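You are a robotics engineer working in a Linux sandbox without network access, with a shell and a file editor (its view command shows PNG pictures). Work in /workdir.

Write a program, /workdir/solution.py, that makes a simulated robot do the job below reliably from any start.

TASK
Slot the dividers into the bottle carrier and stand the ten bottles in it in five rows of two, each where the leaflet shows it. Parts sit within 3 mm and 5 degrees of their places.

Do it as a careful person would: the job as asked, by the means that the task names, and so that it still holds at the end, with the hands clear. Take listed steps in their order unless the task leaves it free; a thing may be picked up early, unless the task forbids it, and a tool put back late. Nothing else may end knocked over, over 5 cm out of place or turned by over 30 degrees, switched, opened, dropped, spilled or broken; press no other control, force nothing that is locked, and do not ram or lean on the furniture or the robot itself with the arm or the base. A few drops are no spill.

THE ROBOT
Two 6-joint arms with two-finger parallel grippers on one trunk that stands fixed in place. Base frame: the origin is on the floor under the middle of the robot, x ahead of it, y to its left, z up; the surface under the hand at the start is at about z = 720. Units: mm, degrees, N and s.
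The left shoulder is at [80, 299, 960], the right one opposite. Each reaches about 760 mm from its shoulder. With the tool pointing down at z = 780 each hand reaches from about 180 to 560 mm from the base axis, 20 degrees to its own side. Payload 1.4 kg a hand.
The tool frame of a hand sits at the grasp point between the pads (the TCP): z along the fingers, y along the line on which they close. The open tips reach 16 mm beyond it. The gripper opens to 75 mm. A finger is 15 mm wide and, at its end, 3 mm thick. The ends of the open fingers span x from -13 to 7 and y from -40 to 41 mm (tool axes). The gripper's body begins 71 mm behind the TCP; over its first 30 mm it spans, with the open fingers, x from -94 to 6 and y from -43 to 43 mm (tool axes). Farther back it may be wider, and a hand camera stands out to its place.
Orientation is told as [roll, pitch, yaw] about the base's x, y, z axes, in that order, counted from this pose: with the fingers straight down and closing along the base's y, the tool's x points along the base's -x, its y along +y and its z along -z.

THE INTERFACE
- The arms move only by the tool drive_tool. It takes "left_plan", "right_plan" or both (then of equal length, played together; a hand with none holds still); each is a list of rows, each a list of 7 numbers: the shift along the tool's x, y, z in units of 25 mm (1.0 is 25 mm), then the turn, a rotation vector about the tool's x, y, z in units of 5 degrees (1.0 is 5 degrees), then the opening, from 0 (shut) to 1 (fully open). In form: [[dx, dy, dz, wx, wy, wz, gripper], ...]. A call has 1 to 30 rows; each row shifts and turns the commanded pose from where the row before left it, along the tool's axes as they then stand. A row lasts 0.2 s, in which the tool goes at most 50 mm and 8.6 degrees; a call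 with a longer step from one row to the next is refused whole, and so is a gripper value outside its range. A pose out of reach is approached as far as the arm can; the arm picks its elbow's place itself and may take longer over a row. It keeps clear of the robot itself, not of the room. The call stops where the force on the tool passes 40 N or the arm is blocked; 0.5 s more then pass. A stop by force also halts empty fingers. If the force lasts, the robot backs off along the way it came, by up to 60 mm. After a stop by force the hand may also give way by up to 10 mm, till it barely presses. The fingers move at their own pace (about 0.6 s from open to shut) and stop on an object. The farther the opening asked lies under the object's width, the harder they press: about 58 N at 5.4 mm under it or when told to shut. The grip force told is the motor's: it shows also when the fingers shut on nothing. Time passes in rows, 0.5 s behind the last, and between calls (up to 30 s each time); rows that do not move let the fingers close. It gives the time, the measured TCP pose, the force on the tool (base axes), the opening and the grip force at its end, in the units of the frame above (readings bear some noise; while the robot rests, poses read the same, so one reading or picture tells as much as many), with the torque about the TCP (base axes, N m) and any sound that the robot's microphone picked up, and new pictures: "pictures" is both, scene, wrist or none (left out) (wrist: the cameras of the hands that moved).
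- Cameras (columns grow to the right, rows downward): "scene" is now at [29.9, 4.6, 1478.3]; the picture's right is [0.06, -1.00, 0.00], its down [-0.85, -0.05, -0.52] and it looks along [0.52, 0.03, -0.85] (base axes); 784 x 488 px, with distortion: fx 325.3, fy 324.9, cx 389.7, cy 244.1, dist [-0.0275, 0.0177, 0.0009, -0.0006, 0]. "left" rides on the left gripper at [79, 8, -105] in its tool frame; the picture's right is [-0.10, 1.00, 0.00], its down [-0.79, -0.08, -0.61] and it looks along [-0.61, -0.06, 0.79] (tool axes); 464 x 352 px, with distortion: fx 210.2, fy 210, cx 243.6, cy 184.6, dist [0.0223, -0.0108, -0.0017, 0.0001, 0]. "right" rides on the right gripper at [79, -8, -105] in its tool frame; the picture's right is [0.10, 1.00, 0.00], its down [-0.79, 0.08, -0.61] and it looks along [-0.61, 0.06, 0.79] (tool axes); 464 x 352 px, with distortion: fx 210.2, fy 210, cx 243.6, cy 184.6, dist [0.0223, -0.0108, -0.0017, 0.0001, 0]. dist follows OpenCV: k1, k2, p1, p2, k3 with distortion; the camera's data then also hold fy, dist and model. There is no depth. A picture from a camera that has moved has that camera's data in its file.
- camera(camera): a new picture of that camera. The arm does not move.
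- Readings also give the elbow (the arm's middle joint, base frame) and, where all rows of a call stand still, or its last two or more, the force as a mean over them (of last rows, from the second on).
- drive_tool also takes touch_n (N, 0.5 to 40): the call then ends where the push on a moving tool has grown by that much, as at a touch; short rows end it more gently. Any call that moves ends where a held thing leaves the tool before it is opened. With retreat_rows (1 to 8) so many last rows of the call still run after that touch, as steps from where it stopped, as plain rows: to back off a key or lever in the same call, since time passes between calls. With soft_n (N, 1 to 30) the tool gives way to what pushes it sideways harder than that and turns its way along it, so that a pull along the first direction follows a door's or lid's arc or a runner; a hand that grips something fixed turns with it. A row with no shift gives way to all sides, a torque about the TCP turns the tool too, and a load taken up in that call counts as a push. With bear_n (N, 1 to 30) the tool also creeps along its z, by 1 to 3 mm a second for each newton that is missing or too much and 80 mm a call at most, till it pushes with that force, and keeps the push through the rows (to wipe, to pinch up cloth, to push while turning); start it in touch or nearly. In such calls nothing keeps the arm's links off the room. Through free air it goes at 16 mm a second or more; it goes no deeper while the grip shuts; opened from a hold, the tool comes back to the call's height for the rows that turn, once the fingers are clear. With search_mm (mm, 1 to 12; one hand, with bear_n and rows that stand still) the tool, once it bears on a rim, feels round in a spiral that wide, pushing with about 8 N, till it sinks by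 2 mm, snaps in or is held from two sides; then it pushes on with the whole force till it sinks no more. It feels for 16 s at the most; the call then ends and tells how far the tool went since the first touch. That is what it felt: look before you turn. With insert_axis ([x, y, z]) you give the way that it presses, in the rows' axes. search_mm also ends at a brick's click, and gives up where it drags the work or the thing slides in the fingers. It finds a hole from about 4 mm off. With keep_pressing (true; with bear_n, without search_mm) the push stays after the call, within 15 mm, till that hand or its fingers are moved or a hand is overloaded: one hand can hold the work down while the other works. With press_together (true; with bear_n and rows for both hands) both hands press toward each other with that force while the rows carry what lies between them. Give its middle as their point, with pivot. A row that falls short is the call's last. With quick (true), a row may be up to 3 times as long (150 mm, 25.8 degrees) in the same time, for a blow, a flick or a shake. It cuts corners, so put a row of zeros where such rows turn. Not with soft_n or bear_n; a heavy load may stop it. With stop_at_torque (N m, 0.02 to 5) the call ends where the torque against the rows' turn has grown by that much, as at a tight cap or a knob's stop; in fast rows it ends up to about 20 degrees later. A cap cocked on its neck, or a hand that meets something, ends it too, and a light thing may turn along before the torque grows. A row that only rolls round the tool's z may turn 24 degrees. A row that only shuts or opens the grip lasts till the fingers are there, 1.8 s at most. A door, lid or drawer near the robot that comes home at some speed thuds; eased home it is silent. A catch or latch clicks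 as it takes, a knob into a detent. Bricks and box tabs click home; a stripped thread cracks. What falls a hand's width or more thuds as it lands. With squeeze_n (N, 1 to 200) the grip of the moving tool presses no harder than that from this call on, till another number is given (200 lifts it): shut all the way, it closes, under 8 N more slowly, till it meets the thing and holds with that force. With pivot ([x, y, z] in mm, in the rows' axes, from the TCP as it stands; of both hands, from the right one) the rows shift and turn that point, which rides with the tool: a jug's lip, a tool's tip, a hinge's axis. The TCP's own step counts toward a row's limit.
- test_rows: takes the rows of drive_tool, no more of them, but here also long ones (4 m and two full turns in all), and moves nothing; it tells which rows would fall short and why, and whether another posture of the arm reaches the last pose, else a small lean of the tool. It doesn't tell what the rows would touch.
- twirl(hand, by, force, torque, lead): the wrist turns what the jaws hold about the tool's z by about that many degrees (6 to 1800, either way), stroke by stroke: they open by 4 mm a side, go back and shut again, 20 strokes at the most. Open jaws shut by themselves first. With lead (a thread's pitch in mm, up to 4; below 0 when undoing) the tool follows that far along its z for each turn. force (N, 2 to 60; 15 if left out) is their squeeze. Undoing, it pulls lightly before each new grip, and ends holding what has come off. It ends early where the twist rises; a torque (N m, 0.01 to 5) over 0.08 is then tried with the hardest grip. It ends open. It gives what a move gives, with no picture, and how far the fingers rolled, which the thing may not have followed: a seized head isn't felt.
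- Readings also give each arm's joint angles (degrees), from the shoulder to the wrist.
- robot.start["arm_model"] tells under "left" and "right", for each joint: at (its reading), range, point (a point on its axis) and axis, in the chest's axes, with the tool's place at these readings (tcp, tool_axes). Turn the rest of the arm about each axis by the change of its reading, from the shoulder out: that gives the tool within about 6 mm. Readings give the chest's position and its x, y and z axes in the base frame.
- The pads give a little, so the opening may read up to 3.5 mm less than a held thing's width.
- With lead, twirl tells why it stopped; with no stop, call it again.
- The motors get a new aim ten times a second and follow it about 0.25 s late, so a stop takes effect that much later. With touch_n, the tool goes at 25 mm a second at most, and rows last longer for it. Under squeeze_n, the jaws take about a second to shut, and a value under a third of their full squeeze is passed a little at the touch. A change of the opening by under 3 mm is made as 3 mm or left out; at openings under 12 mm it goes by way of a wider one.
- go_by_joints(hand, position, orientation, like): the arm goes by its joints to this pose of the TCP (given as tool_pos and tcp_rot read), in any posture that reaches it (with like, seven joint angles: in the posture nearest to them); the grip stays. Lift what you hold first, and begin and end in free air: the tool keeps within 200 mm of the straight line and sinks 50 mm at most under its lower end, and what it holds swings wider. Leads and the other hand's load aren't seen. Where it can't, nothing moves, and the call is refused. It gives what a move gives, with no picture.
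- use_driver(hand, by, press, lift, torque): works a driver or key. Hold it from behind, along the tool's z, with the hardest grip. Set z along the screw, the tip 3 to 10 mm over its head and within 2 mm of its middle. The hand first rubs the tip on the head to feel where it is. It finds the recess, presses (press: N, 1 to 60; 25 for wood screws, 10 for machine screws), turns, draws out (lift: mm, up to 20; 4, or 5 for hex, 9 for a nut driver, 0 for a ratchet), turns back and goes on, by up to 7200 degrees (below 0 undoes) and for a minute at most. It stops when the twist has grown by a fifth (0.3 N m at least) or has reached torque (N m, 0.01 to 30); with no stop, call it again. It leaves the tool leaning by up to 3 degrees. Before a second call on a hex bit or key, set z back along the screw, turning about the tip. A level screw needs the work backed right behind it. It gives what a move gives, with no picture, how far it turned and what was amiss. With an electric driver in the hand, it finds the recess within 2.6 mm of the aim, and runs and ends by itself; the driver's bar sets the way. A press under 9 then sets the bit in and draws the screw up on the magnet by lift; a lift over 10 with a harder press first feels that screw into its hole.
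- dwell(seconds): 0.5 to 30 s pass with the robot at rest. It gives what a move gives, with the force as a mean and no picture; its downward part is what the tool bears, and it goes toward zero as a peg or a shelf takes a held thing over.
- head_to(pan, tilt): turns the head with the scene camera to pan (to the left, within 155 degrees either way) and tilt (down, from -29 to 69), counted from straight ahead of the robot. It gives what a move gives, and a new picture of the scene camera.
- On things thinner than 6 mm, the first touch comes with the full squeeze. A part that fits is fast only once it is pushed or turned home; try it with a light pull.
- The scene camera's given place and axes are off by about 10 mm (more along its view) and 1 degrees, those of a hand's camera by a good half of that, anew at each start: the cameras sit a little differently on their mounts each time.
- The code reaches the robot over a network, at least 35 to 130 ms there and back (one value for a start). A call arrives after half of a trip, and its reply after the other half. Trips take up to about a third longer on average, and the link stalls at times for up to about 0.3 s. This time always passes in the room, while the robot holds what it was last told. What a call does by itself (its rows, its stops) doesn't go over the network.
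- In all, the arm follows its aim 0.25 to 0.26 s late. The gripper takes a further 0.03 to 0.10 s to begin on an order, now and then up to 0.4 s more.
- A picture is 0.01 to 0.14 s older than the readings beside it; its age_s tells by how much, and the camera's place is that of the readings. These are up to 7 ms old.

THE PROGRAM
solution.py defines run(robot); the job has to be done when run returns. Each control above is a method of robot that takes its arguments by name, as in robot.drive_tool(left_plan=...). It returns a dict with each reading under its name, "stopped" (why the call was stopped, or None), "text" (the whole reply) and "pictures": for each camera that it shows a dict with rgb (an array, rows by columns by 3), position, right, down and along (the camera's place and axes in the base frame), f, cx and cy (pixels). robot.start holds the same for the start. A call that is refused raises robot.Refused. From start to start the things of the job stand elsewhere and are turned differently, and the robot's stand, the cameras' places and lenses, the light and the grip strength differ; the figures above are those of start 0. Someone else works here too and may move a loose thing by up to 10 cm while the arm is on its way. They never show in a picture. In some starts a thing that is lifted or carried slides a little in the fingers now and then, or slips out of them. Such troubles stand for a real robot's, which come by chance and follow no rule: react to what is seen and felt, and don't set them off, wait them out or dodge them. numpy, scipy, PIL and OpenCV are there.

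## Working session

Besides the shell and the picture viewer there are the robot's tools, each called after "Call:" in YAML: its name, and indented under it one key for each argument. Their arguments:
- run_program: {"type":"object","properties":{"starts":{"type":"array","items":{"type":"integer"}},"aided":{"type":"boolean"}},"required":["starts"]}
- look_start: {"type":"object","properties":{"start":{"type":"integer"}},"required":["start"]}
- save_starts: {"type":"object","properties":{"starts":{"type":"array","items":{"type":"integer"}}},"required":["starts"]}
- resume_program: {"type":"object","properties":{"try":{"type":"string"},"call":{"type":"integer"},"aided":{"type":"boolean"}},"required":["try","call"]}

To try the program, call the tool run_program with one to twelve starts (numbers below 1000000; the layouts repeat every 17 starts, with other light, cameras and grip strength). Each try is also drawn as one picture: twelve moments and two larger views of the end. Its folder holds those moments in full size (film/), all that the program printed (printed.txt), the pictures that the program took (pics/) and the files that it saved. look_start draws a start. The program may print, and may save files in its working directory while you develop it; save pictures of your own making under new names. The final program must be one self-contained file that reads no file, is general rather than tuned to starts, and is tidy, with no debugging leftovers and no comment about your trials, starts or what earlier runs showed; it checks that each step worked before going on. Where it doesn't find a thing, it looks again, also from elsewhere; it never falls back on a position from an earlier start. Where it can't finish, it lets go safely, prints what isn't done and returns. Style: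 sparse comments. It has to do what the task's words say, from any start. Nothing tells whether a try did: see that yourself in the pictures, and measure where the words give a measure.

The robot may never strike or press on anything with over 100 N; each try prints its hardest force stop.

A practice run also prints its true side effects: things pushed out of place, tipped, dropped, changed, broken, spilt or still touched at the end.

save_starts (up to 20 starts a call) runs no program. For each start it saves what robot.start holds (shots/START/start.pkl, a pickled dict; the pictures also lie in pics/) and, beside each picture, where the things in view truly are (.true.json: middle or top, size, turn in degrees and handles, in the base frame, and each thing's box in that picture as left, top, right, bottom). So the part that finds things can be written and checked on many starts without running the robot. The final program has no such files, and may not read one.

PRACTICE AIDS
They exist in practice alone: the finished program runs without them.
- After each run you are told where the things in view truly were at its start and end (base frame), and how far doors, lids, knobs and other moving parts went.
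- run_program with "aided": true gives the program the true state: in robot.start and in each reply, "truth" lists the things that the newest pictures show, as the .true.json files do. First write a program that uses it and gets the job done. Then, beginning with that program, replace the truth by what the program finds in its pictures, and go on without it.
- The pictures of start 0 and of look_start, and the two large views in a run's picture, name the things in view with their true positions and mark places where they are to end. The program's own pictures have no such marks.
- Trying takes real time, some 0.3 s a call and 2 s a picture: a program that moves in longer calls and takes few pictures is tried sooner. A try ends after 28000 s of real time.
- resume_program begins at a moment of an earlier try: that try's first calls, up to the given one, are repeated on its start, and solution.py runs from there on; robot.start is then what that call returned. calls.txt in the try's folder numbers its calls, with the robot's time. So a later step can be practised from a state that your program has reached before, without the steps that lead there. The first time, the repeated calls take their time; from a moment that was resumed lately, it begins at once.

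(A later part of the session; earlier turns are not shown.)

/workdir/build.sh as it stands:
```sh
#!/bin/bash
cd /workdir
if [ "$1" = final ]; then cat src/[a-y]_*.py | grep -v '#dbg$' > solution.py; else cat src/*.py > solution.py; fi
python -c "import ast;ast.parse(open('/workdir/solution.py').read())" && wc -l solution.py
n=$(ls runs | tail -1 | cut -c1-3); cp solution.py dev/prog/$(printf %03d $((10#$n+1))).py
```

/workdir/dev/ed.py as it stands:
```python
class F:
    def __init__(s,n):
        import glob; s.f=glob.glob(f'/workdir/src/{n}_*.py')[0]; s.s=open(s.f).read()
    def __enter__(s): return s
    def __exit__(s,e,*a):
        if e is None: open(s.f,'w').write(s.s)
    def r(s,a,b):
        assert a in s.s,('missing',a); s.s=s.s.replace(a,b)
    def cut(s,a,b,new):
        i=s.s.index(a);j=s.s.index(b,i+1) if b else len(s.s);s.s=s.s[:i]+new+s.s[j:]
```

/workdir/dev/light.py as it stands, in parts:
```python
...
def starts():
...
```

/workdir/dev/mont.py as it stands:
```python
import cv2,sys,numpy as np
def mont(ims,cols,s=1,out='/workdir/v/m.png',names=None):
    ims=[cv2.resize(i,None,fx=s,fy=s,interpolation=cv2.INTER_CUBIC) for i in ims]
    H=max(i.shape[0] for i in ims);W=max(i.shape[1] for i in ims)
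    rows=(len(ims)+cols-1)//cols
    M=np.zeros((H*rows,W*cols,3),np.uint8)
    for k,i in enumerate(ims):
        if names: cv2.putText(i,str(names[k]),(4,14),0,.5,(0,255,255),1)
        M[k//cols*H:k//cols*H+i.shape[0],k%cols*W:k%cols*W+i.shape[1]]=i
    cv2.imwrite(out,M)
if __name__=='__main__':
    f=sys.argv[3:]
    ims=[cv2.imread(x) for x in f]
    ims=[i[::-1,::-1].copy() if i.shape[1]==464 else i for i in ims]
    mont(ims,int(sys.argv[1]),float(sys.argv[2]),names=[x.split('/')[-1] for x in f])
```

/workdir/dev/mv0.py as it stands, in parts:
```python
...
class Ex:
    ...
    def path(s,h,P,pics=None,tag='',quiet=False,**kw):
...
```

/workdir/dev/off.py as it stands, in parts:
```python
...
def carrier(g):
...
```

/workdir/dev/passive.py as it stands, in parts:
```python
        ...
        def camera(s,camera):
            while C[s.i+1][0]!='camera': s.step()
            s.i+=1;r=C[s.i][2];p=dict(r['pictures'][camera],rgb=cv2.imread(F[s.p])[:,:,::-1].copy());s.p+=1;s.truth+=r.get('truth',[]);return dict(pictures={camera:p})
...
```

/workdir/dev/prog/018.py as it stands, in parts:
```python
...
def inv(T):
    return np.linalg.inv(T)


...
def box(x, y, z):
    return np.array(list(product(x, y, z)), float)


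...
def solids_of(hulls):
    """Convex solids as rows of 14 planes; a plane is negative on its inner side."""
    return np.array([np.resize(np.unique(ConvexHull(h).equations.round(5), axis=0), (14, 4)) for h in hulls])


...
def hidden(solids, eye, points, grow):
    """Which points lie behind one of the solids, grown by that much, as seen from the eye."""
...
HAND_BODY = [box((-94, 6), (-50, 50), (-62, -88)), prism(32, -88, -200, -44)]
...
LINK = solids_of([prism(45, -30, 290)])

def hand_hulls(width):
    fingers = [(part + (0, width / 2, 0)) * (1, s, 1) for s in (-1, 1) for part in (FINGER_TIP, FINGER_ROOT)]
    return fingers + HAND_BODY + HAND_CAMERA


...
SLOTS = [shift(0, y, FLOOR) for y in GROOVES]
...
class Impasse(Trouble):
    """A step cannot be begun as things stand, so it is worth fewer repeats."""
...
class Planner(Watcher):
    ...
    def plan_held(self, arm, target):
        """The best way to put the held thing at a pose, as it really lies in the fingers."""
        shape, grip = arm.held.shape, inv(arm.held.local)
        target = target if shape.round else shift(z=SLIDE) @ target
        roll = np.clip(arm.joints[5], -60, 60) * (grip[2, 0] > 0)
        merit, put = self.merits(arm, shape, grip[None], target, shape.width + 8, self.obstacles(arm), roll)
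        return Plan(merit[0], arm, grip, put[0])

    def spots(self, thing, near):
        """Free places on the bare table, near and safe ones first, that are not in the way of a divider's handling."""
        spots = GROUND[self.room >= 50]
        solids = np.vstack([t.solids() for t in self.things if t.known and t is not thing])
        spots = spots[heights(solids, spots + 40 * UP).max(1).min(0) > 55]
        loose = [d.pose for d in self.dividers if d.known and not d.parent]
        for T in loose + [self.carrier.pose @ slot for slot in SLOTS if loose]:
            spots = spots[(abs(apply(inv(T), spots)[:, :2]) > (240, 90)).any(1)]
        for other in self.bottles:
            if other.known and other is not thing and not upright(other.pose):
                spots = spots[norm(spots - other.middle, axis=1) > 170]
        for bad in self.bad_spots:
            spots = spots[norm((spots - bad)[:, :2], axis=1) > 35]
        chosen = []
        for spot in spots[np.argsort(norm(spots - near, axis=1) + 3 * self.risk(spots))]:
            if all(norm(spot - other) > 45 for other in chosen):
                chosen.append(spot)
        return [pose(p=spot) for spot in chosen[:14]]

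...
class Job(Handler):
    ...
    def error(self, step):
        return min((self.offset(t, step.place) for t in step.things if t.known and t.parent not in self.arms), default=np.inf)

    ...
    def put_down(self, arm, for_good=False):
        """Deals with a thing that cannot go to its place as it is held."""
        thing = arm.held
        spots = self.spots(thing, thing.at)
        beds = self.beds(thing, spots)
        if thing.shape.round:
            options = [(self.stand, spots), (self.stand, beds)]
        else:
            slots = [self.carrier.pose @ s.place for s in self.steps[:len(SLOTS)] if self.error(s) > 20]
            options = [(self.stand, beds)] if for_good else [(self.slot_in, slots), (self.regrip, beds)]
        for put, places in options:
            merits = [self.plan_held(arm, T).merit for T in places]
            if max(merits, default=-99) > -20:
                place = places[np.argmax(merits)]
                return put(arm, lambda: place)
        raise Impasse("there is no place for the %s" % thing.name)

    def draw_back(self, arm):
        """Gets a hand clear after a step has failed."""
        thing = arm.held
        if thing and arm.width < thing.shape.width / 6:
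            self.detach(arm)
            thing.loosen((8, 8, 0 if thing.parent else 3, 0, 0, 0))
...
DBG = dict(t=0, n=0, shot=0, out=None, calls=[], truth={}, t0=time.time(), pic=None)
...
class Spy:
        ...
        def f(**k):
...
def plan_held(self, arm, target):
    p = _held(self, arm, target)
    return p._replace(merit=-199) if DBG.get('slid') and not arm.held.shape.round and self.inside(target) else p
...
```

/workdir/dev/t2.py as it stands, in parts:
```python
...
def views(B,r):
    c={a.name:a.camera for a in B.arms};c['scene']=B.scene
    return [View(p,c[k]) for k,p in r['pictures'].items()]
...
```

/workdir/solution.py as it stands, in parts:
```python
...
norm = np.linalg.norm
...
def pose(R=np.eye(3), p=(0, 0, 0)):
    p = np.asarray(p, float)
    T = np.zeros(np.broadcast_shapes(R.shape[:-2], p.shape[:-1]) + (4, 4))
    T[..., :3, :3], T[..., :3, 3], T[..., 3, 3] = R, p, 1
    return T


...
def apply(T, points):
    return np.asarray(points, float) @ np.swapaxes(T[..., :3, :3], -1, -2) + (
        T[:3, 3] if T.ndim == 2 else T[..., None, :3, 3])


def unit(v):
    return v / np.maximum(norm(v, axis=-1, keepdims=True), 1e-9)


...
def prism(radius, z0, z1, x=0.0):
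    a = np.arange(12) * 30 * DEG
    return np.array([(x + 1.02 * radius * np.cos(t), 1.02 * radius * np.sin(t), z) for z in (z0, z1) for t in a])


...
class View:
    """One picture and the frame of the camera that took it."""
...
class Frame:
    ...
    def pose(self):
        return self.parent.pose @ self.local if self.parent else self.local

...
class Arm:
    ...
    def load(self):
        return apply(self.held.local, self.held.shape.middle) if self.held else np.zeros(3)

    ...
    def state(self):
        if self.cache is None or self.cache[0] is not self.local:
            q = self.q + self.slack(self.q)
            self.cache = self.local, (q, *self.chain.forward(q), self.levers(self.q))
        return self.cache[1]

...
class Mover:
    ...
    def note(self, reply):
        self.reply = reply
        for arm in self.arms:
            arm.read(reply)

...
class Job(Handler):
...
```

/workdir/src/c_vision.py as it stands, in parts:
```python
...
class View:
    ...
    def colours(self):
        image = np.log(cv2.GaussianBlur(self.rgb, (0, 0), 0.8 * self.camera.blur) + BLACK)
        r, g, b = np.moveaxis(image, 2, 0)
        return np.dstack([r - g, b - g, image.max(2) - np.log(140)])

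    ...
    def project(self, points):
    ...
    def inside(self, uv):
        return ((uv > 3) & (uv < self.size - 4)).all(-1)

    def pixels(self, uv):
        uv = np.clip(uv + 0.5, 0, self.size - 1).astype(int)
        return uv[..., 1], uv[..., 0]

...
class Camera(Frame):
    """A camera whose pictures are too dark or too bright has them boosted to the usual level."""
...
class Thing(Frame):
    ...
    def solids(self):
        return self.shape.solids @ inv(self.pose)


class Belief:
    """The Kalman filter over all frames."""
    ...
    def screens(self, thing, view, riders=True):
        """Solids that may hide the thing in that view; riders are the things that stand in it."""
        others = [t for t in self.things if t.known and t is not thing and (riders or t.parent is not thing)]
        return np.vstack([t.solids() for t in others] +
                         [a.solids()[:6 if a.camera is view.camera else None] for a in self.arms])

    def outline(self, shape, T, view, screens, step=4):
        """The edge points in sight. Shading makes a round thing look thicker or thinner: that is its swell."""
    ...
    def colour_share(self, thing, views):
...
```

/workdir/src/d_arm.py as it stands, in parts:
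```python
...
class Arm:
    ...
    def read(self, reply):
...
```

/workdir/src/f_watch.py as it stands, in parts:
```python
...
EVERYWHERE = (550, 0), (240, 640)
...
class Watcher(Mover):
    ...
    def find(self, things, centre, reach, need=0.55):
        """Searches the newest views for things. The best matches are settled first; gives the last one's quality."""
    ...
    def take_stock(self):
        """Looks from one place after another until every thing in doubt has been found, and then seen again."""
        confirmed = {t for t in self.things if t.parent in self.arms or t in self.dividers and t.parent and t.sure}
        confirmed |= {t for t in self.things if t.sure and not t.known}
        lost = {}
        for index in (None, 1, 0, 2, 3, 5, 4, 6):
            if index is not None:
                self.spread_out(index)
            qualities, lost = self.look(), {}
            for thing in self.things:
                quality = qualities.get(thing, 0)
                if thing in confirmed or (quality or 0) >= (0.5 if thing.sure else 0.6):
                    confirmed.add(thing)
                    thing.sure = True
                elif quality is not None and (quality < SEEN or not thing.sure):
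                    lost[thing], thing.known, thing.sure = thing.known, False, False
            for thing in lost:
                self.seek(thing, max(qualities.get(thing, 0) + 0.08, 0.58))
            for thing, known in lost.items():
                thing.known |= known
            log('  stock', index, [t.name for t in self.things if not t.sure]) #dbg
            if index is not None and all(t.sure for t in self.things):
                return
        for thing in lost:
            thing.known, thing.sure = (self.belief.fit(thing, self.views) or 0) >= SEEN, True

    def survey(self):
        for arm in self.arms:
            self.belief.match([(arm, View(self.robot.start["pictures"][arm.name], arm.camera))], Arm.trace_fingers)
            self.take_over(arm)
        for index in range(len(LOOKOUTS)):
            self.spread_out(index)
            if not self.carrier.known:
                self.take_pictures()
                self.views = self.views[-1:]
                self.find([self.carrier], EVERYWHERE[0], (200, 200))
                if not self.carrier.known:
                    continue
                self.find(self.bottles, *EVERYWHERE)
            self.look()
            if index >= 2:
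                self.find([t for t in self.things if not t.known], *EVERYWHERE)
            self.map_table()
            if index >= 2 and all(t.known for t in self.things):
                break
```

View /workdir/v/m.png

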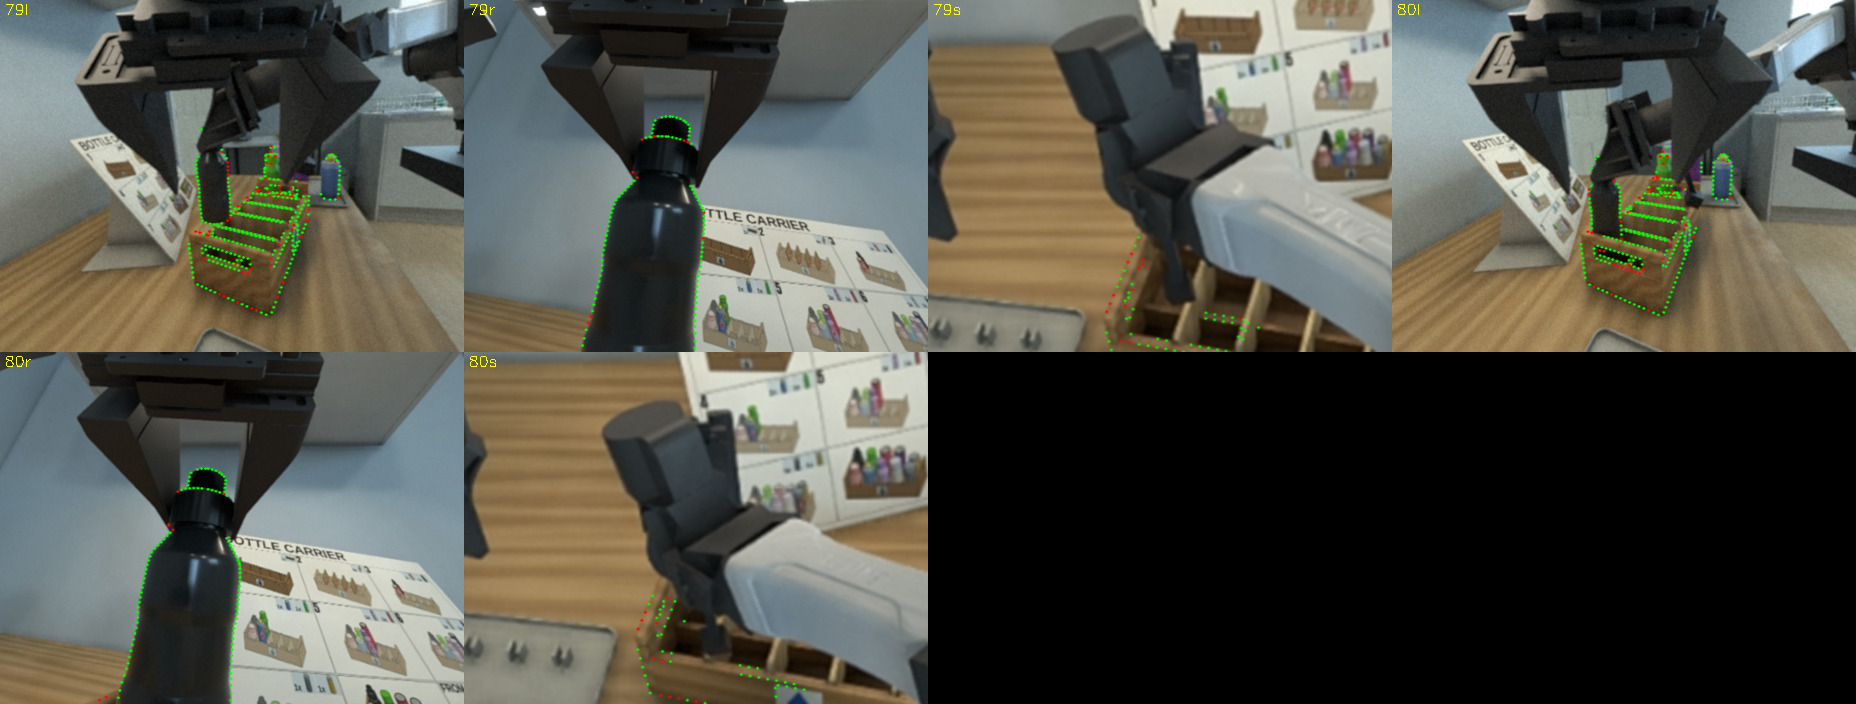

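```bash
cd /workdir/dev; cat > q2.py <<'E'
import sys
sys.argv=['x','017_start57','81','1.6','sw']
exec(open('replay.py').read());DBG['out']=None;B=job.belief;L,R=job.arms
for t in job.bottles:
    print(t.name,[len(B.outline(t.shape,t.pose,v,B.screens(t,v))[0]) for v in job.views], B.colour_share(t,job.views))
v=job.views[-1];im=cv2.imread('/workdir/v/m.png')
G=box(np.arange(100,900,6),np.arange(-800,800,6),(800,));h=hidden(np.vstack([a.solids() for a in job.arms]),v.camera.at,G,2)
for u in (v.project(G[h])*1.6).astype(int): cv2.circle(im,tuple(u.tolist()),0,(0,255,255))
cv2.imwrite('/workdir/v/m.png',im)
E
timeout 570 python q2.py
```

```text
black [44, 102, 0] 0.9102687548644389
pink [0, 0, 31] 0.9799722465067069
green [15, 0, 27] 0.7786040448586782
blue [18, 0, 0] 0.9627773608559868
coral [0, 0, 14] 0.922773255879898
lilac [4, 0, 39] 0.9426720335129309
purple [2, 0, 16] 0.7
white [0, 0, 8] 0.9524741886989607
yellow [0, 0, 37] 0.9454132225970122
grey [4, 0, 26] 0.8288185472658205
```

View /workdir/v/m.png

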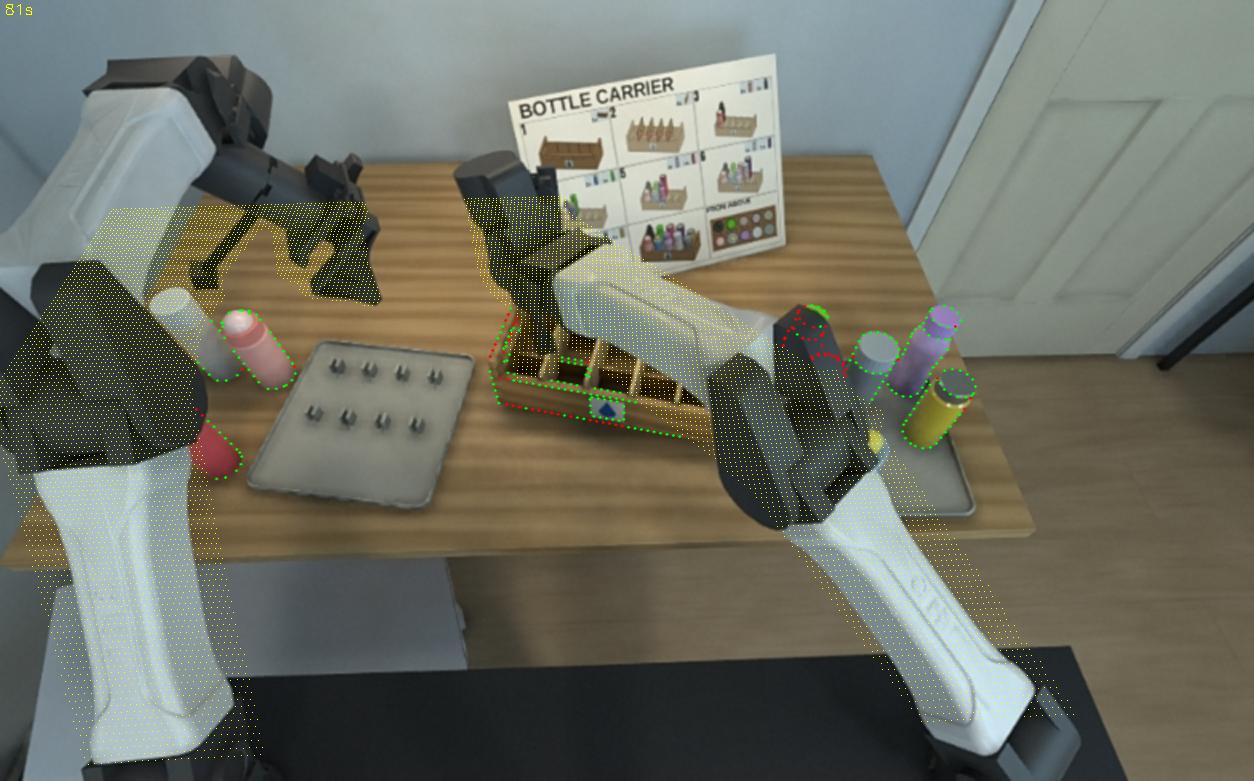

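```bash
cd /workdir/dev; cat > el.py <<'E'
import pickle,glob,io
exec(open('/workdir/solution.py').read());DBG['out']=io.StringIO()
from mont import mont
ims=[]
for run_,picks in (('017_start57',(20,45,62)),('016_start44',(15,50,90))):
    D='/workdir/runs/'+run_
    C=pickle.load(open(D+'/calls.pkl','rb'));F=[f for f in sorted(glob.glob(D+'/pics/*.png'),key=lambda f:int(os.path.basename(f).split('_')[0]))[3:] if 'scene' in f]
    class R: start=C[0][2]
    for p in R.start['pictures'].values(): p['rgb']=cv2.imdecode(p['rgb'],1)
    job=Job(R);k=0
    for n,kk,r in C[1:]:
        if isinstance(r,str): continue
        if 'left_tool_pos' in r: last=r
        if 'scene' in r['pictures']:
            if k in picks:
                job.note(last);im=cv2.imread(F[k]);v=View(dict(r['pictures']['scene'],rgb=im),job.scene)
                for a in job.arms:
                    _,_,axes,points,_=a.state();j=2;z=unit(points[j+1]-points[j]);T=pose(np.array([axes[j],np.cross(z,axes[j]),z]).T,points[j])
                    print(a.name,T[2,1],norm(points[3]-points[2]))
                    for h,c in((prism(45,-30,290),(0,255,255)),(eval(sys.argv[1]),(0,0,255))):
                        cv2.polylines(im,[cv2.convexHull(v.project(apply(T,h)).astype(np.int32))],True,c)
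                ims.append(im)
            k+=1
cv2.imwrite('/workdir/v/m.png',np.vstack([np.hstack(ims[i:i+2]) for i in(0,2,4)]))
E
python el.py "box((-42,42),(0,-90),(-15,80))" | head -2
```

```text
left 0.8407130935706353 252.22382916766645
right 0.9994144205642952 252.29357899082555
```

View /workdir/v/m.png

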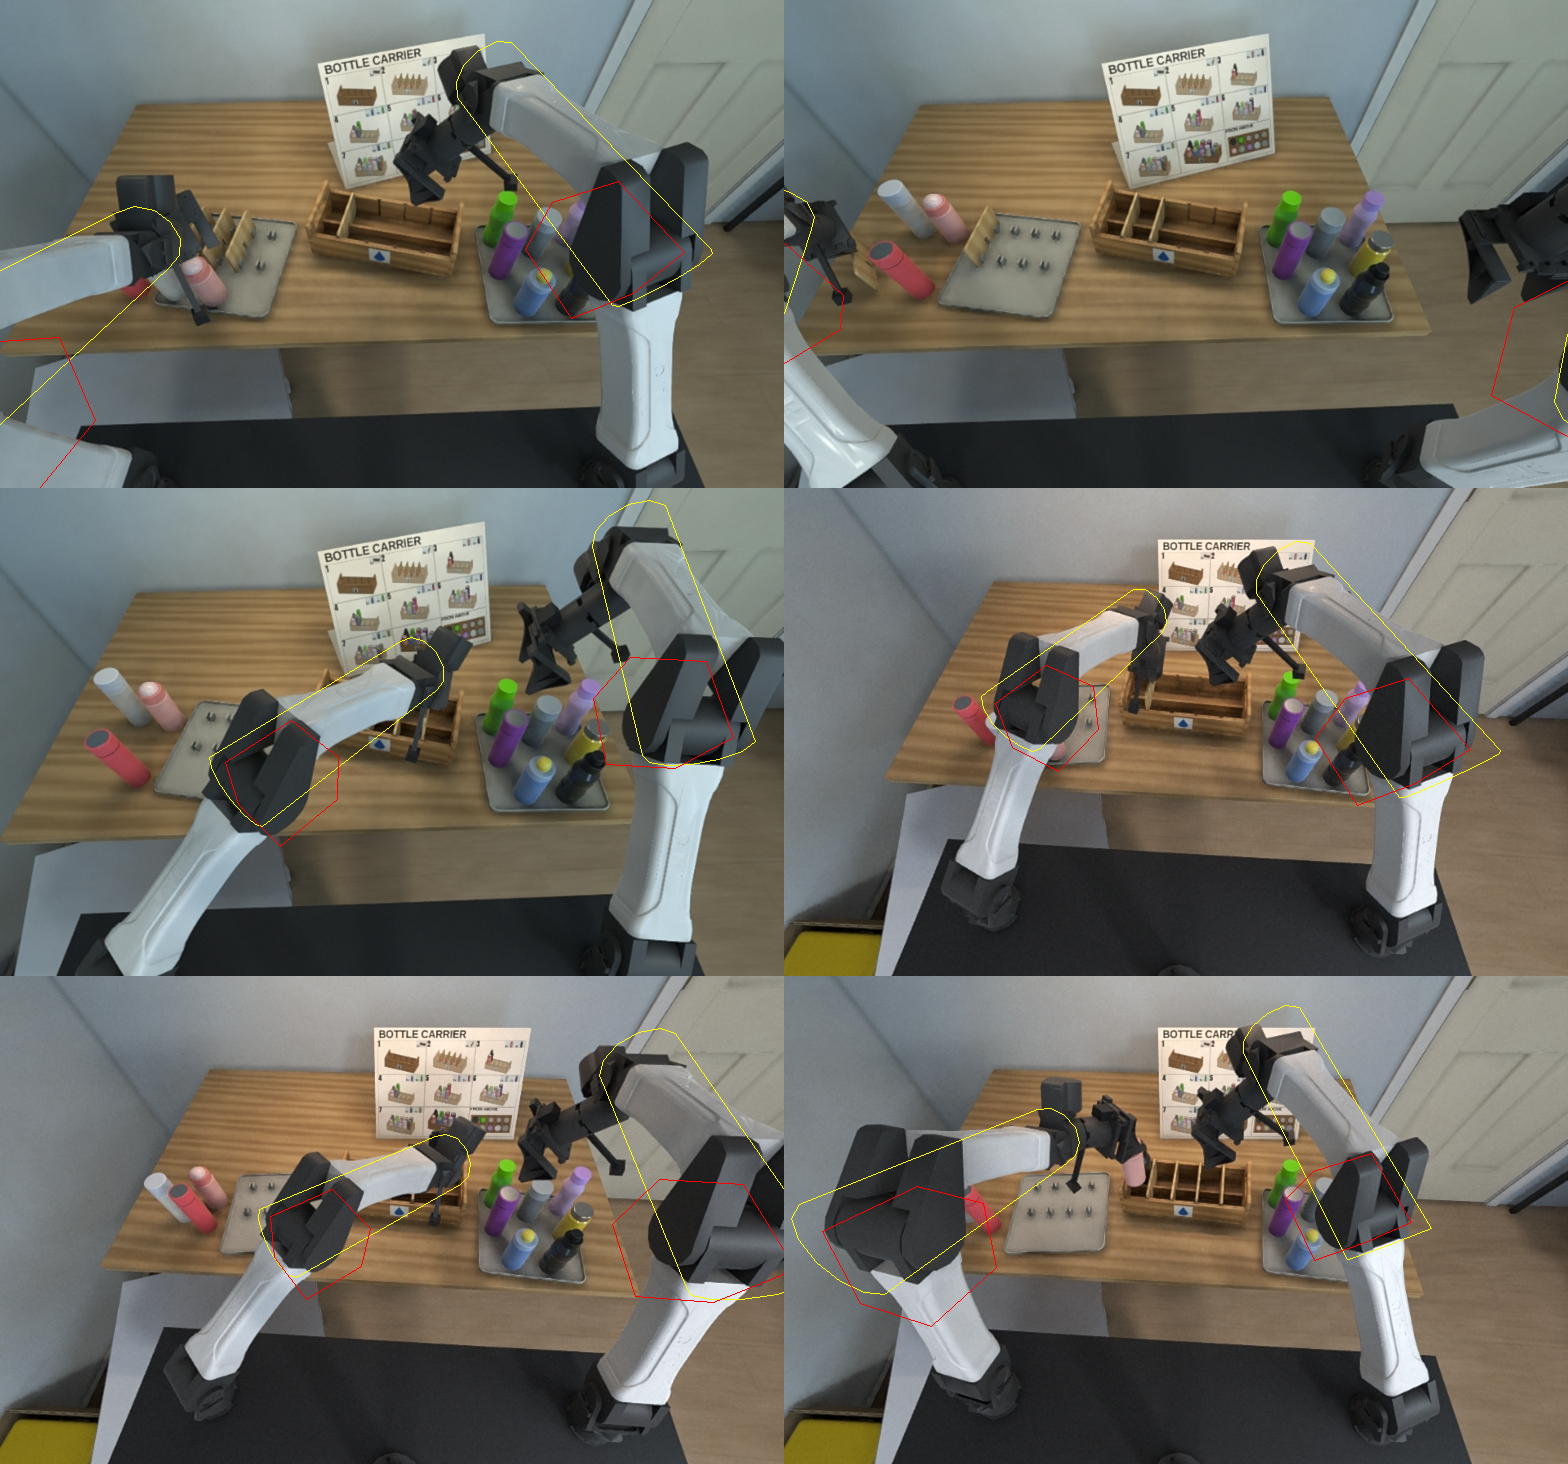

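```bash
cd /workdir/dev; cat > _e.py <<'E'
from ed import F
with F('b') as f:
    f.r('LINK = solids_of([prism(45, -30, 290)])','''LINKS = [solids_of(hulls) for hulls in ([prism(45, -30, 290)], [prism(45, -30, 290), box((-42, 42), (0, 72), (20, 125))],
                                        [box((-35, 35), (-30, 105), (30, 105))])]''')
with F('d') as f:
    f.r('''        for j in (1, 2):
''','''        for j, link in enumerate(LINKS, 1):
''')
    f.r('parts.append(LINK @','parts.append(link @')
E
python _e.py; ../build.sh; python - <<'E'
s=open('el.py').read()
a=s.index("                    _,_,axes");b=s.index("                ims.append")
s=s[:a]+'''                    _,_,axes,points,_=a.state()
                    for j,h in((2,box((-42, 42), (0, 72), (20, 125))),(3,eval(sys.argv[1]))):
                        z=unit(points[j+1]-points[j]);T=pose(np.array([axes[j],np.cross(z,axes[j]),z]).T,points[j])
                        print(j,apply(inv(T),points[j+1:]).ravel(),(axes[j+1:]@T[:3,:3]).ravel())
                        cv2.polylines(im,[cv2.convexHull(v.project(apply(T,h)).astype(np.int32))],True,(0,0,255))
                    cv2.polylines(im,[cv2.convexHull(v.project(apply(a.pose,HAND_BODY[1])).astype(np.int32))],True,(0,255,255))
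'''+s[b:]
open('el.py','w').write(s)
E
python el.py "box((-35, 35), (-30, 105), (30, 105))" >/tmp/a.txt; head -4 /tmp/a.txt
```

```text
2011 solution.py
2 [  0.     0.   252.22   0.03  24.83 332.31  11.22 -20.25 357.78] [ 1.    0.    0.   -0.    0.98  0.19 -0.32  0.18 -0.93]
3 [  0.     0.    83.84  11.19 -50.6   94.83] [-0.    0.88  0.47 -0.32  0.45 -0.84]
2 [  0.     0.   252.29  -0.03 -47.93 321.05  16.31 -93.76 300.05] [ 1.    0.   -0.    0.   -0.45 -0.89  0.46 -0.79  0.4 ]
3 [ -0.     0.    83.82  16.35 -49.61  92.79] [ 0.   -0.88 -0.47  0.46 -0.42  0.78]
```

View /workdir/v/m.png

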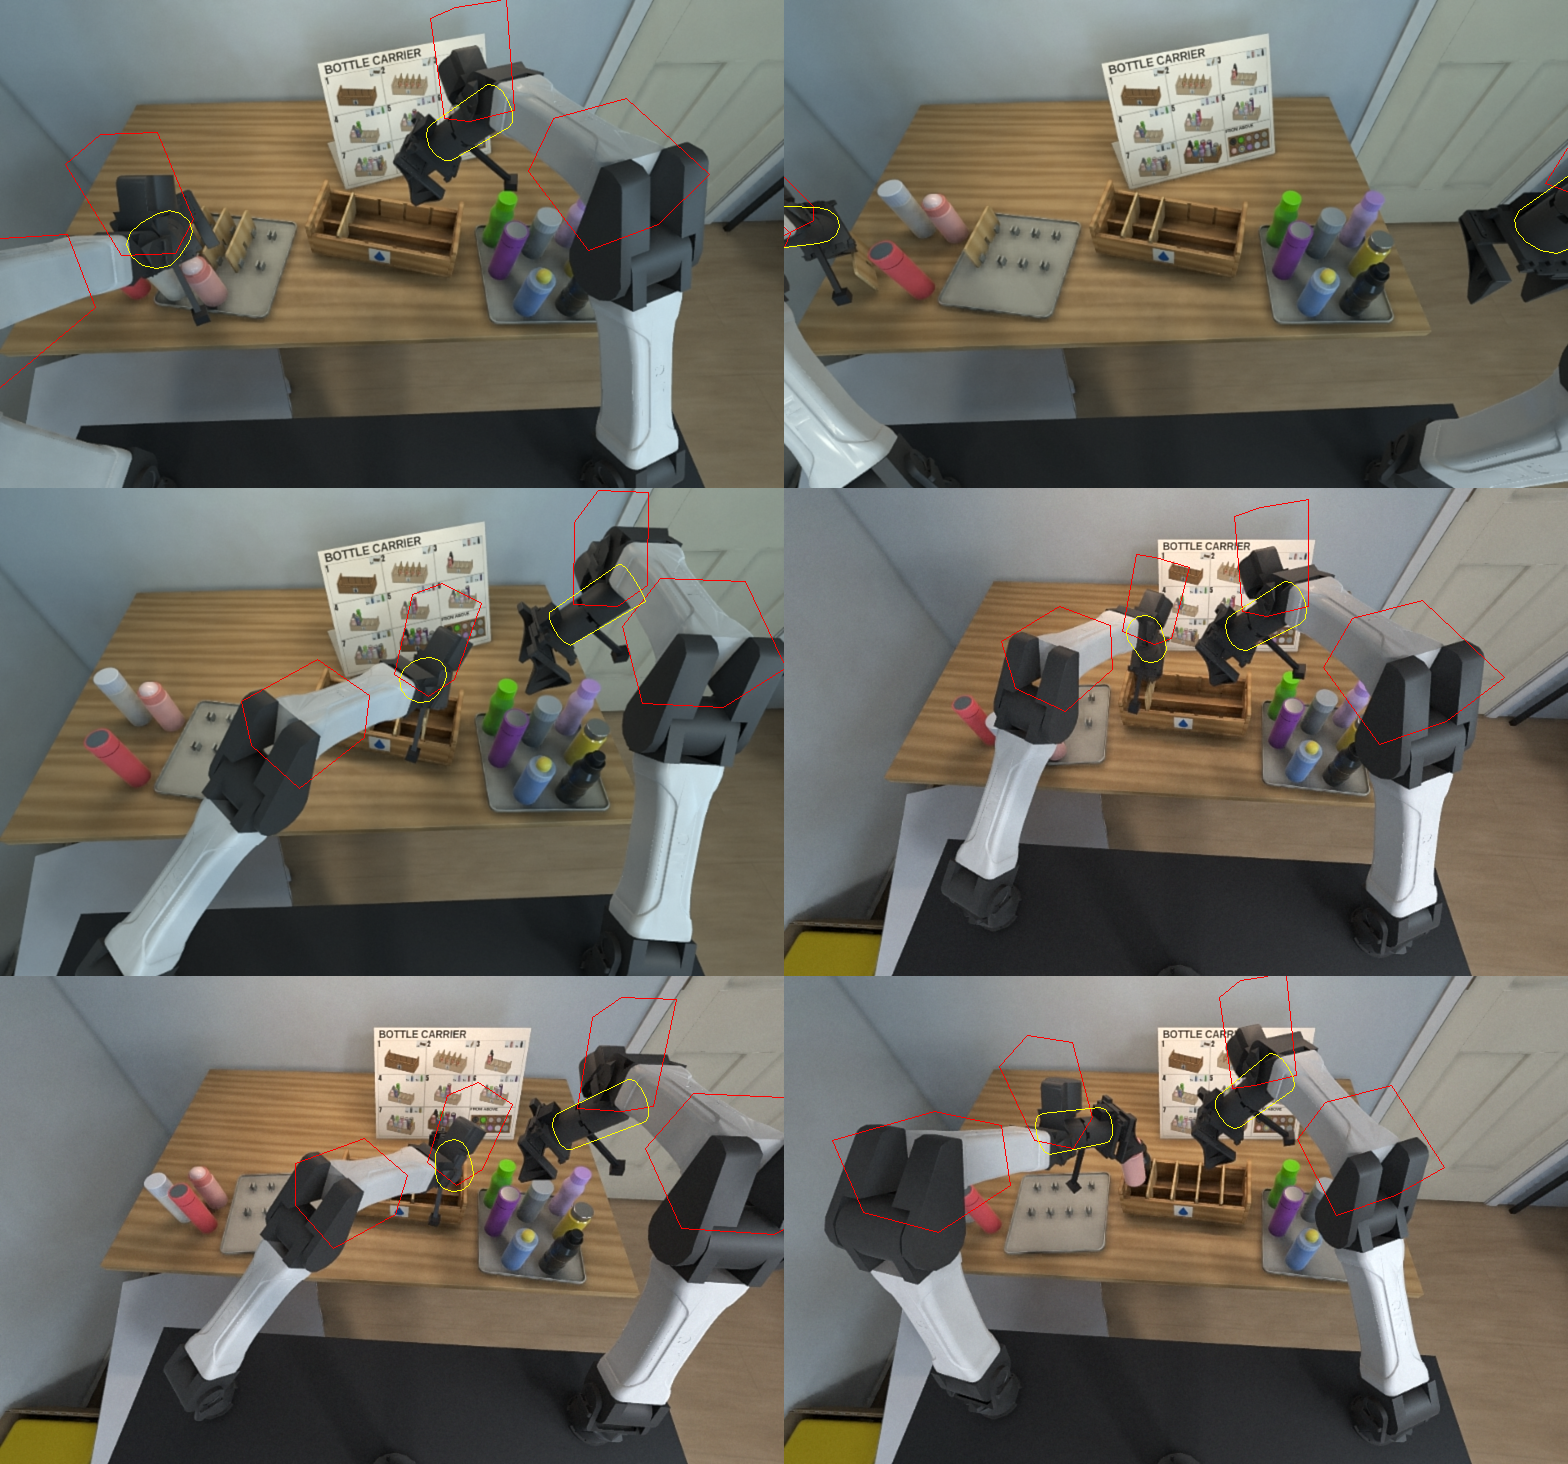

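```bash
cd /workdir/dev; cat > _e.py <<'E'
from ed import F
with F('b') as f:
    f.cut('LINKS = [','\n\n\ndef hand_hulls','''LINK, ELBOW = prism(45, -30, 290), box((-42, 42), (0, 72), (12, 110))
LINKS = solids_of([LINK]), solids_of([LINK, ELBOW])''')
with F('f') as f:
    f.r('''        confirmed |= {t for t in self.things if t.sure and not t.known}
''','''        laden = any(arm.held for arm in self.arms)
        confirmed |= {t for t in self.things if t.sure and (not t.known or laden and t is not self.carrier)}
''')
    f.r('self.find([self.carrier], EVERYWHERE[0], (200, 200))','self.find([self.carrier], EVERYWHERE[0], (200, 200), need=0.55 - 0.02 * index)')
with F('g') as f:
    f.r('''    def spots(self, thing, near):
        """Free places on the bare table, near and safe ones first, that are not in the way of a divider's handling."""''','''    def spots(self, thing, near, aside=True):
        """Free places on the bare table, near and safe ones first. Aside means out of the way of the dividers' handling."""''')
    f.r('if d.known and not d.parent]','if aside and d.known and not d.parent]')
with F('i') as f:
    f.cut('''        spots = self.spots(thing, thing.at)
        beds''','''        raise Impasse("there is no place''','''        slots = [self.carrier.pose @ s.place for s in self.steps[:len(SLOTS)] if self.error(s) > 20]
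        for aside in (True, False):
            spots = self.spots(thing, thing.at, aside)
            beds = self.beds(thing, spots)
            if thing.shape.round:
                options = [(self.stand, spots), (self.stand, beds)]
            else:
                options = [(self.stand, beds)] if for_good else [(self.slot_in, slots), (self.regrip, beds)]
            for put, places in options:
                merits = [self.plan_held(arm, T).merit for T in places]
                if max(merits, default=-99) > -20:
                    place = places[np.argmax(merits)]
                    return put(arm, lambda: place)
''')
E
python _e.py; ../build.sh; df -h /workdir | tail -1; du -sh /workdir/runs
```

```text
2013 solution.py
/dev/vda        252G   15G   67G  18% /
13G	/workdir/runs
```

Call:
save_starts:
  starts: [2020,2021,2022,2023,2024,2025,2026,2027,2028,2029,2030,2031,2032,2033,2034,2035,2036,2037,2038,2039]

```text
shots/2020: start.pkl, pics/000_scene.true.json, pics/000_right.true.json, pics/000_left.true.json
shots/2021: start.pkl, pics/000_scene.true.json, pics/000_right.true.json, pics/000_left.true.json
shots/2022: start.pkl, pics/000_scene.true.json, pics/000_right.true.json, pics/000_left.true.json
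shots/2023: start.pkl, pics/000_scene.true.json, pics/000_right.true.json, pics/000_left.true.json
shots/2024: start.pkl, pics/000_scene.true.json, pics/000_right.true.json, pics/000_left.true.json
shots/2025: start.pkl, pics/000_scene.true.json, pics/000_right.true.json, pics/000_left.true.json
shots/2026: start.pkl, pics/000_scene.true.json, pics/000_right.true.json, pics/000_left.true.json
shots/2027: start.pkl, pics/000_scene.true.json, pics/000_right.true.json, pics/000_left.true.json
shots/2028: start.pkl, pics/000_scene.true.json, pics/000_right.true.json, pics/000_left.true.json
shots/2029: start.pkl, pics/000_scene.true.json, pics/000_right.true.json, pics/000_left.true.json
shots/2030: start.pkl, pics/000_scene.true.json, pics/000_right.true.json, pics/000_left.true.json
shots/2031: start.pkl, pics/000_scene.true.json, pics/000_right.true.json, pics/000_left.true.json
shots/2032: start.pkl, pics/000_scene.true.json, pics/000_right.true.json, pics/000_left.true.json
shots/2033: start.pkl, pics/000_scene.true.json, pics/000_right.true.json, pics/000_left.true.json
shots/2034: start.pkl, pics/000_scene.true.json, pics/000_right.true.json, pics/000_left.true.json
shots/2035: start.pkl, pics/000_scene.true.json, pics/000_right.true.json, pics/000_left.true.json
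shots/2036: start.pkl, pics/000_scene.true.json, pics/000_right.true.json, pics/000_left.true.json
shots/2037: start.pkl, pics/000_scene.true.json, pics/000_right.true.json, pics/000_left.true.json
shots/2038: start.pkl, pics/000_scene.true.json, pics/000_right.true.json, pics/000_left.true.json
shots/2039: start.pkl, pics/000_scene.true.json, pics/000_right.true.json, pics/000_left.true.json
```

Call:
save_starts:
  starts: [2040,2041,2042,2043,2044,2045,2046,2047,2048,2049,2050,2051,2052,2053,2054,2055,2056,2057,2058,2059]

```text
shots/2040: start.pkl, pics/000_scene.true.json, pics/000_right.true.json, pics/000_left.true.json
shots/2041: start.pkl, pics/000_scene.true.json, pics/000_right.true.json, pics/000_left.true.json
shots/2042: start.pkl, pics/000_scene.true.json, pics/000_right.true.json, pics/000_left.true.json
shots/2043: start.pkl, pics/000_scene.true.json, pics/000_right.true.json, pics/000_left.true.json
shots/2044: start.pkl, pics/000_scene.true.json, pics/000_right.true.json, pics/000_left.true.json
shots/2045: start.pkl, pics/000_scene.true.json, pics/000_right.true.json, pics/000_left.true.json
shots/2046: start.pkl, pics/000_scene.true.json, pics/000_right.true.json, pics/000_left.true.json
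shots/2047: start.pkl, pics/000_scene.true.json, pics/000_right.true.json, pics/000_left.true.json
shots/2048: start.pkl, pics/000_scene.true.json, pics/000_right.true.json, pics/000_left.true.json
shots/2049: start.pkl, pics/000_scene.true.json, pics/000_right.true.json, pics/000_left.true.json
shots/2050: start.pkl, pics/000_scene.true.json, pics/000_right.true.json, pics/000_left.true.json
shots/2051: start.pkl, pics/000_scene.true.json, pics/000_right.true.json, pics/000_left.true.json
shots/2052: start.pkl, pics/000_scene.true.json, pics/000_right.true.json, pics/000_left.true.json
shots/2053: start.pkl, pics/000_scene.true.json, pics/000_right.true.json, pics/000_left.true.json
shots/2054: start.pkl, pics/000_scene.true.json, pics/000_right.true.json, pics/000_left.true.json
shots/2055: start.pkl, pics/000_scene.true.json, pics/000_right.true.json, pics/000_left.true.json
shots/2056: start.pkl, pics/000_scene.true.json, pics/000_right.true.json, pics/000_left.true.json
shots/2057: start.pkl, pics/000_scene.true.json, pics/000_right.true.json, pics/000_left.true.json
shots/2058: start.pkl, pics/000_scene.true.json, pics/000_right.true.json, pics/000_left.true.json
shots/2059: start.pkl, pics/000_scene.true.json, pics/000_right.true.json, pics/000_left.true.json
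```

Call:
save_starts:
  starts: [2060,2061,2062,2063,2064,2065,2066,2067,2068,2069,2070,2071,2072,2073,2074,2075,2076,2077,2078,2079]

```text
shots/2060: start.pkl, pics/000_scene.true.json, pics/000_right.true.json, pics/000_left.true.json
shots/2061: start.pkl, pics/000_scene.true.json, pics/000_right.true.json, pics/000_left.true.json
shots/2062: start.pkl, pics/000_scene.true.json, pics/000_right.true.json, pics/000_left.true.json
shots/2063: start.pkl, pics/000_scene.true.json, pics/000_right.true.json, pics/000_left.true.json
shots/2064: start.pkl, pics/000_scene.true.json, pics/000_right.true.json, pics/000_left.true.json
shots/2065: start.pkl, pics/000_scene.true.json, pics/000_right.true.json, pics/000_left.true.json
shots/2066: start.pkl, pics/000_scene.true.json, pics/000_right.true.json, pics/000_left.true.json
shots/2067: start.pkl, pics/000_scene.true.json, pics/000_right.true.json, pics/000_left.true.json
shots/2068: start.pkl, pics/000_scene.true.json, pics/000_right.true.json, pics/000_left.true.json
shots/2069: start.pkl, pics/000_scene.true.json, pics/000_right.true.json, pics/000_left.true.json
shots/2070: start.pkl, pics/000_scene.true.json, pics/000_right.true.json, pics/000_left.true.json
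shots/2071: start.pkl, pics/000_scene.true.json, pics/000_right.true.json, pics/000_left.true.json
shots/2072: start.pkl, pics/000_scene.true.json, pics/000_right.true.json, pics/000_left.true.json
shots/2073: start.pkl, pics/000_scene.true.json, pics/000_right.true.json, pics/000_left.true.json
shots/2074: start.pkl, pics/000_scene.true.json, pics/000_right.true.json, pics/000_left.true.json
shots/2075: start.pkl, pics/000_scene.true.json, pics/000_right.true.json, pics/000_left.true.json
shots/2076: start.pkl, pics/000_scene.true.json, pics/000_right.true.json, pics/000_left.true.json
shots/2077: start.pkl, pics/000_scene.true.json, pics/000_right.true.json, pics/000_left.true.json
shots/2078: start.pkl, pics/000_scene.true.json, pics/000_right.true.json, pics/000_left.true.json
shots/2079: start.pkl, pics/000_scene.true.json, pics/000_right.true.json, pics/000_left.true.json
```

Call:
save_starts:
  starts: [2080,2081,2082,2083,2084,2085,2086,2087,2088,2089,2090,2091,2092,2093,2094,2095,2096,2097,2098,2099]

```text
shots/2080: start.pkl, pics/000_scene.true.json, pics/000_right.true.json, pics/000_left.true.json
shots/2081: start.pkl, pics/000_scene.true.json, pics/000_right.true.json, pics/000_left.true.json
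shots/2082: start.pkl, pics/000_scene.true.json, pics/000_right.true.json, pics/000_left.true.json
shots/2083: start.pkl, pics/000_scene.true.json, pics/000_right.true.json, pics/000_left.true.json
shots/2084: start.pkl, pics/000_scene.true.json, pics/000_right.true.json, pics/000_left.true.json
shots/2085: start.pkl, pics/000_scene.true.json, pics/000_right.true.json, pics/000_left.true.json
shots/2086: start.pkl, pics/000_scene.true.json, pics/000_right.true.json, pics/000_left.true.json
shots/2087: start.pkl, pics/000_scene.true.json, pics/000_right.true.json, pics/000_left.true.json
shots/2088: start.pkl, pics/000_scene.true.json, pics/000_right.true.json, pics/000_left.true.json
shots/2089: start.pkl, pics/000_scene.true.json, pics/000_right.true.json, pics/000_left.true.json
shots/2090: start.pkl, pics/000_scene.true.json, pics/000_right.true.json, pics/000_left.true.json
shots/2091: start.pkl, pics/000_scene.true.json, pics/000_right.true.json, pics/000_left.true.json
shots/2092: start.pkl, pics/000_scene.true.json, pics/000_right.true.json, pics/000_left.true.json
shots/2093: start.pkl, pics/000_scene.true.json, pics/000_right.true.json, pics/000_left.true.json
shots/2094: start.pkl, pics/000_scene.true.json, pics/000_right.true.json, pics/000_left.true.json
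shots/2095: start.pkl, pics/000_scene.true.json, pics/000_right.true.json, pics/000_left.true.json
shots/2096: start.pkl, pics/000_scene.true.json, pics/000_right.true.json, pics/000_left.true.json
shots/2097: start.pkl, pics/000_scene.true.json, pics/000_right.true.json, pics/000_left.true.json
shots/2098: start.pkl, pics/000_scene.true.json, pics/000_right.true.json, pics/000_left.true.json
shots/2099: start.pkl, pics/000_scene.true.json, pics/000_right.true.json, pics/000_left.true.json
```

```bash
cd /workdir/dev; cat > lv3.py <<'E'
exec(open('light.py').read().split("if __name__")[0])
R=[];names=['level','rg','bg','noise','sharp']
for n,s in starts():
    for i,k in enumerate(('scene','left','right')):
        v=View(s['pictures'][k],Camera(Belief(),s['pictures'][k]))
        uv=v.project(box(np.arange(370,900,8),np.arange(-500,650,8),(720,)));uv=uv[v.inside(uv)]
        im=v.rgb;c=v.colours[v.pixels(uv)];ok=(c[:,0]-c[:,1]>.35)&(c[:,0]-c[:,1]<.95)&(c[:,0]>.05)&(c[:,0]<.45)
        nz=(im-cv2.blur(im,(3,3)))[v.pixels(uv)][ok];m=np.median(c[ok],0)
        g=im.mean(2);G=lambda s:np.percentile(np.hypot(*np.gradient(cv2.GaussianBlur(g,(0,0),s))),99.5)
        R.append([n,i,np.percentile(np.max(s['pictures'][k]['rgb'],2),75)+12,m[0],m[1],np.median(abs(nz))*1.5,G(.5)/G(2.5)])
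R=np.array(R);print(len(R)/3)
for c,nm in enumerate(names,2):
    o=R[np.argsort(R[:,c])];f=lambda o:' '.join('%d%s:%.2f'%(r[0],'slr'[int(r[1])],r[c]) for r in o)
    print(nm,'med %.2f'%np.median(R[:,c]),'\n  lo',f(o[:8]),'\n  hi',f(o[-8:]))
E
python lv3.py
```

```text
254.0
level med 135.00 
  lo 54s:54.00 1048l:86.00 2013r:95.00 2070r:97.00 1044l:101.00 1033r:105.00 2098r:105.00 1002r:105.00 
  hi 1094l:173.00 22l:174.00 39s:177.00 1074s:181.00 2085r:189.00 1044r:190.00 1047l:195.00 2040r:263.00
rg med 0.24 
  lo 2032r:0.07 24s:0.12 2062s:0.13 2083r:0.14 1043s:0.15 1040r:0.16 1077r:0.16 2040s:0.16 
  hi 2012s:0.30 39s:0.30 1050l:0.31 2001s:0.31 1070s:0.32 2068s:0.32 2050l:0.32 1015r:0.33
bg med -0.36 
  lo 2017r:-0.46 1061l:-0.44 2017l:-0.43 2011s:-0.43 1015r:-0.42 2053l:-0.42 2007s:-0.42 2090s:-0.42 
  hi 2095l:-0.31 41l:-0.31 1097s:-0.31 1016r:-0.31 1042s:-0.31 2021s:-0.30 1085r:-0.30 2005s:-0.29
noise med 1.86 
  lo 1099r:1.04 2040r:1.15 2062l:1.17 2060s:1.17 28l:1.17 2041l:1.17 2081s:1.17 2020r:1.17 
  hi 1053s:2.83 1048l:2.84 2044l:3.00 1029l:3.00 2r:3.00 36l:3.17 1044l:3.22 54s:4.52
sharp med 2.62 
  lo 54l:1.62 1018l:1.87 2023l:1.89 40l:1.94 3l:1.94 2095r:1.95 1064r:1.95 2059l:1.97 
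  hi 2017s:3.33 1057s:3.33 1020s:3.34 1002s:3.35 1032s:3.37 37s:3.40 2022s:3.46 2092s:3.49
```

```bash
cd /workdir/dev; cat > _v.py <<'E'
exec(open('light.py').read().split("if __name__")[0])
ims=[]
for n,k in((2040,'right'),(2032,'right'),(2017,'right'),(2062,'scene'),(2023,'left'),(1015,'right')):
    p=pickle.load(open('/workdir/shots/%d/start.pkl'%n,'rb'))['pictures'][k]
    ims.append(cv2.resize(np.asarray(p['rgb']),(464,352)))
cv2.imwrite('/workdir/v/m.png',np.vstack([np.hstack(ims[:3]),np.hstack(ims[3:])])[...,::-1])
E
python _v.py
```

```text
(no output)
```

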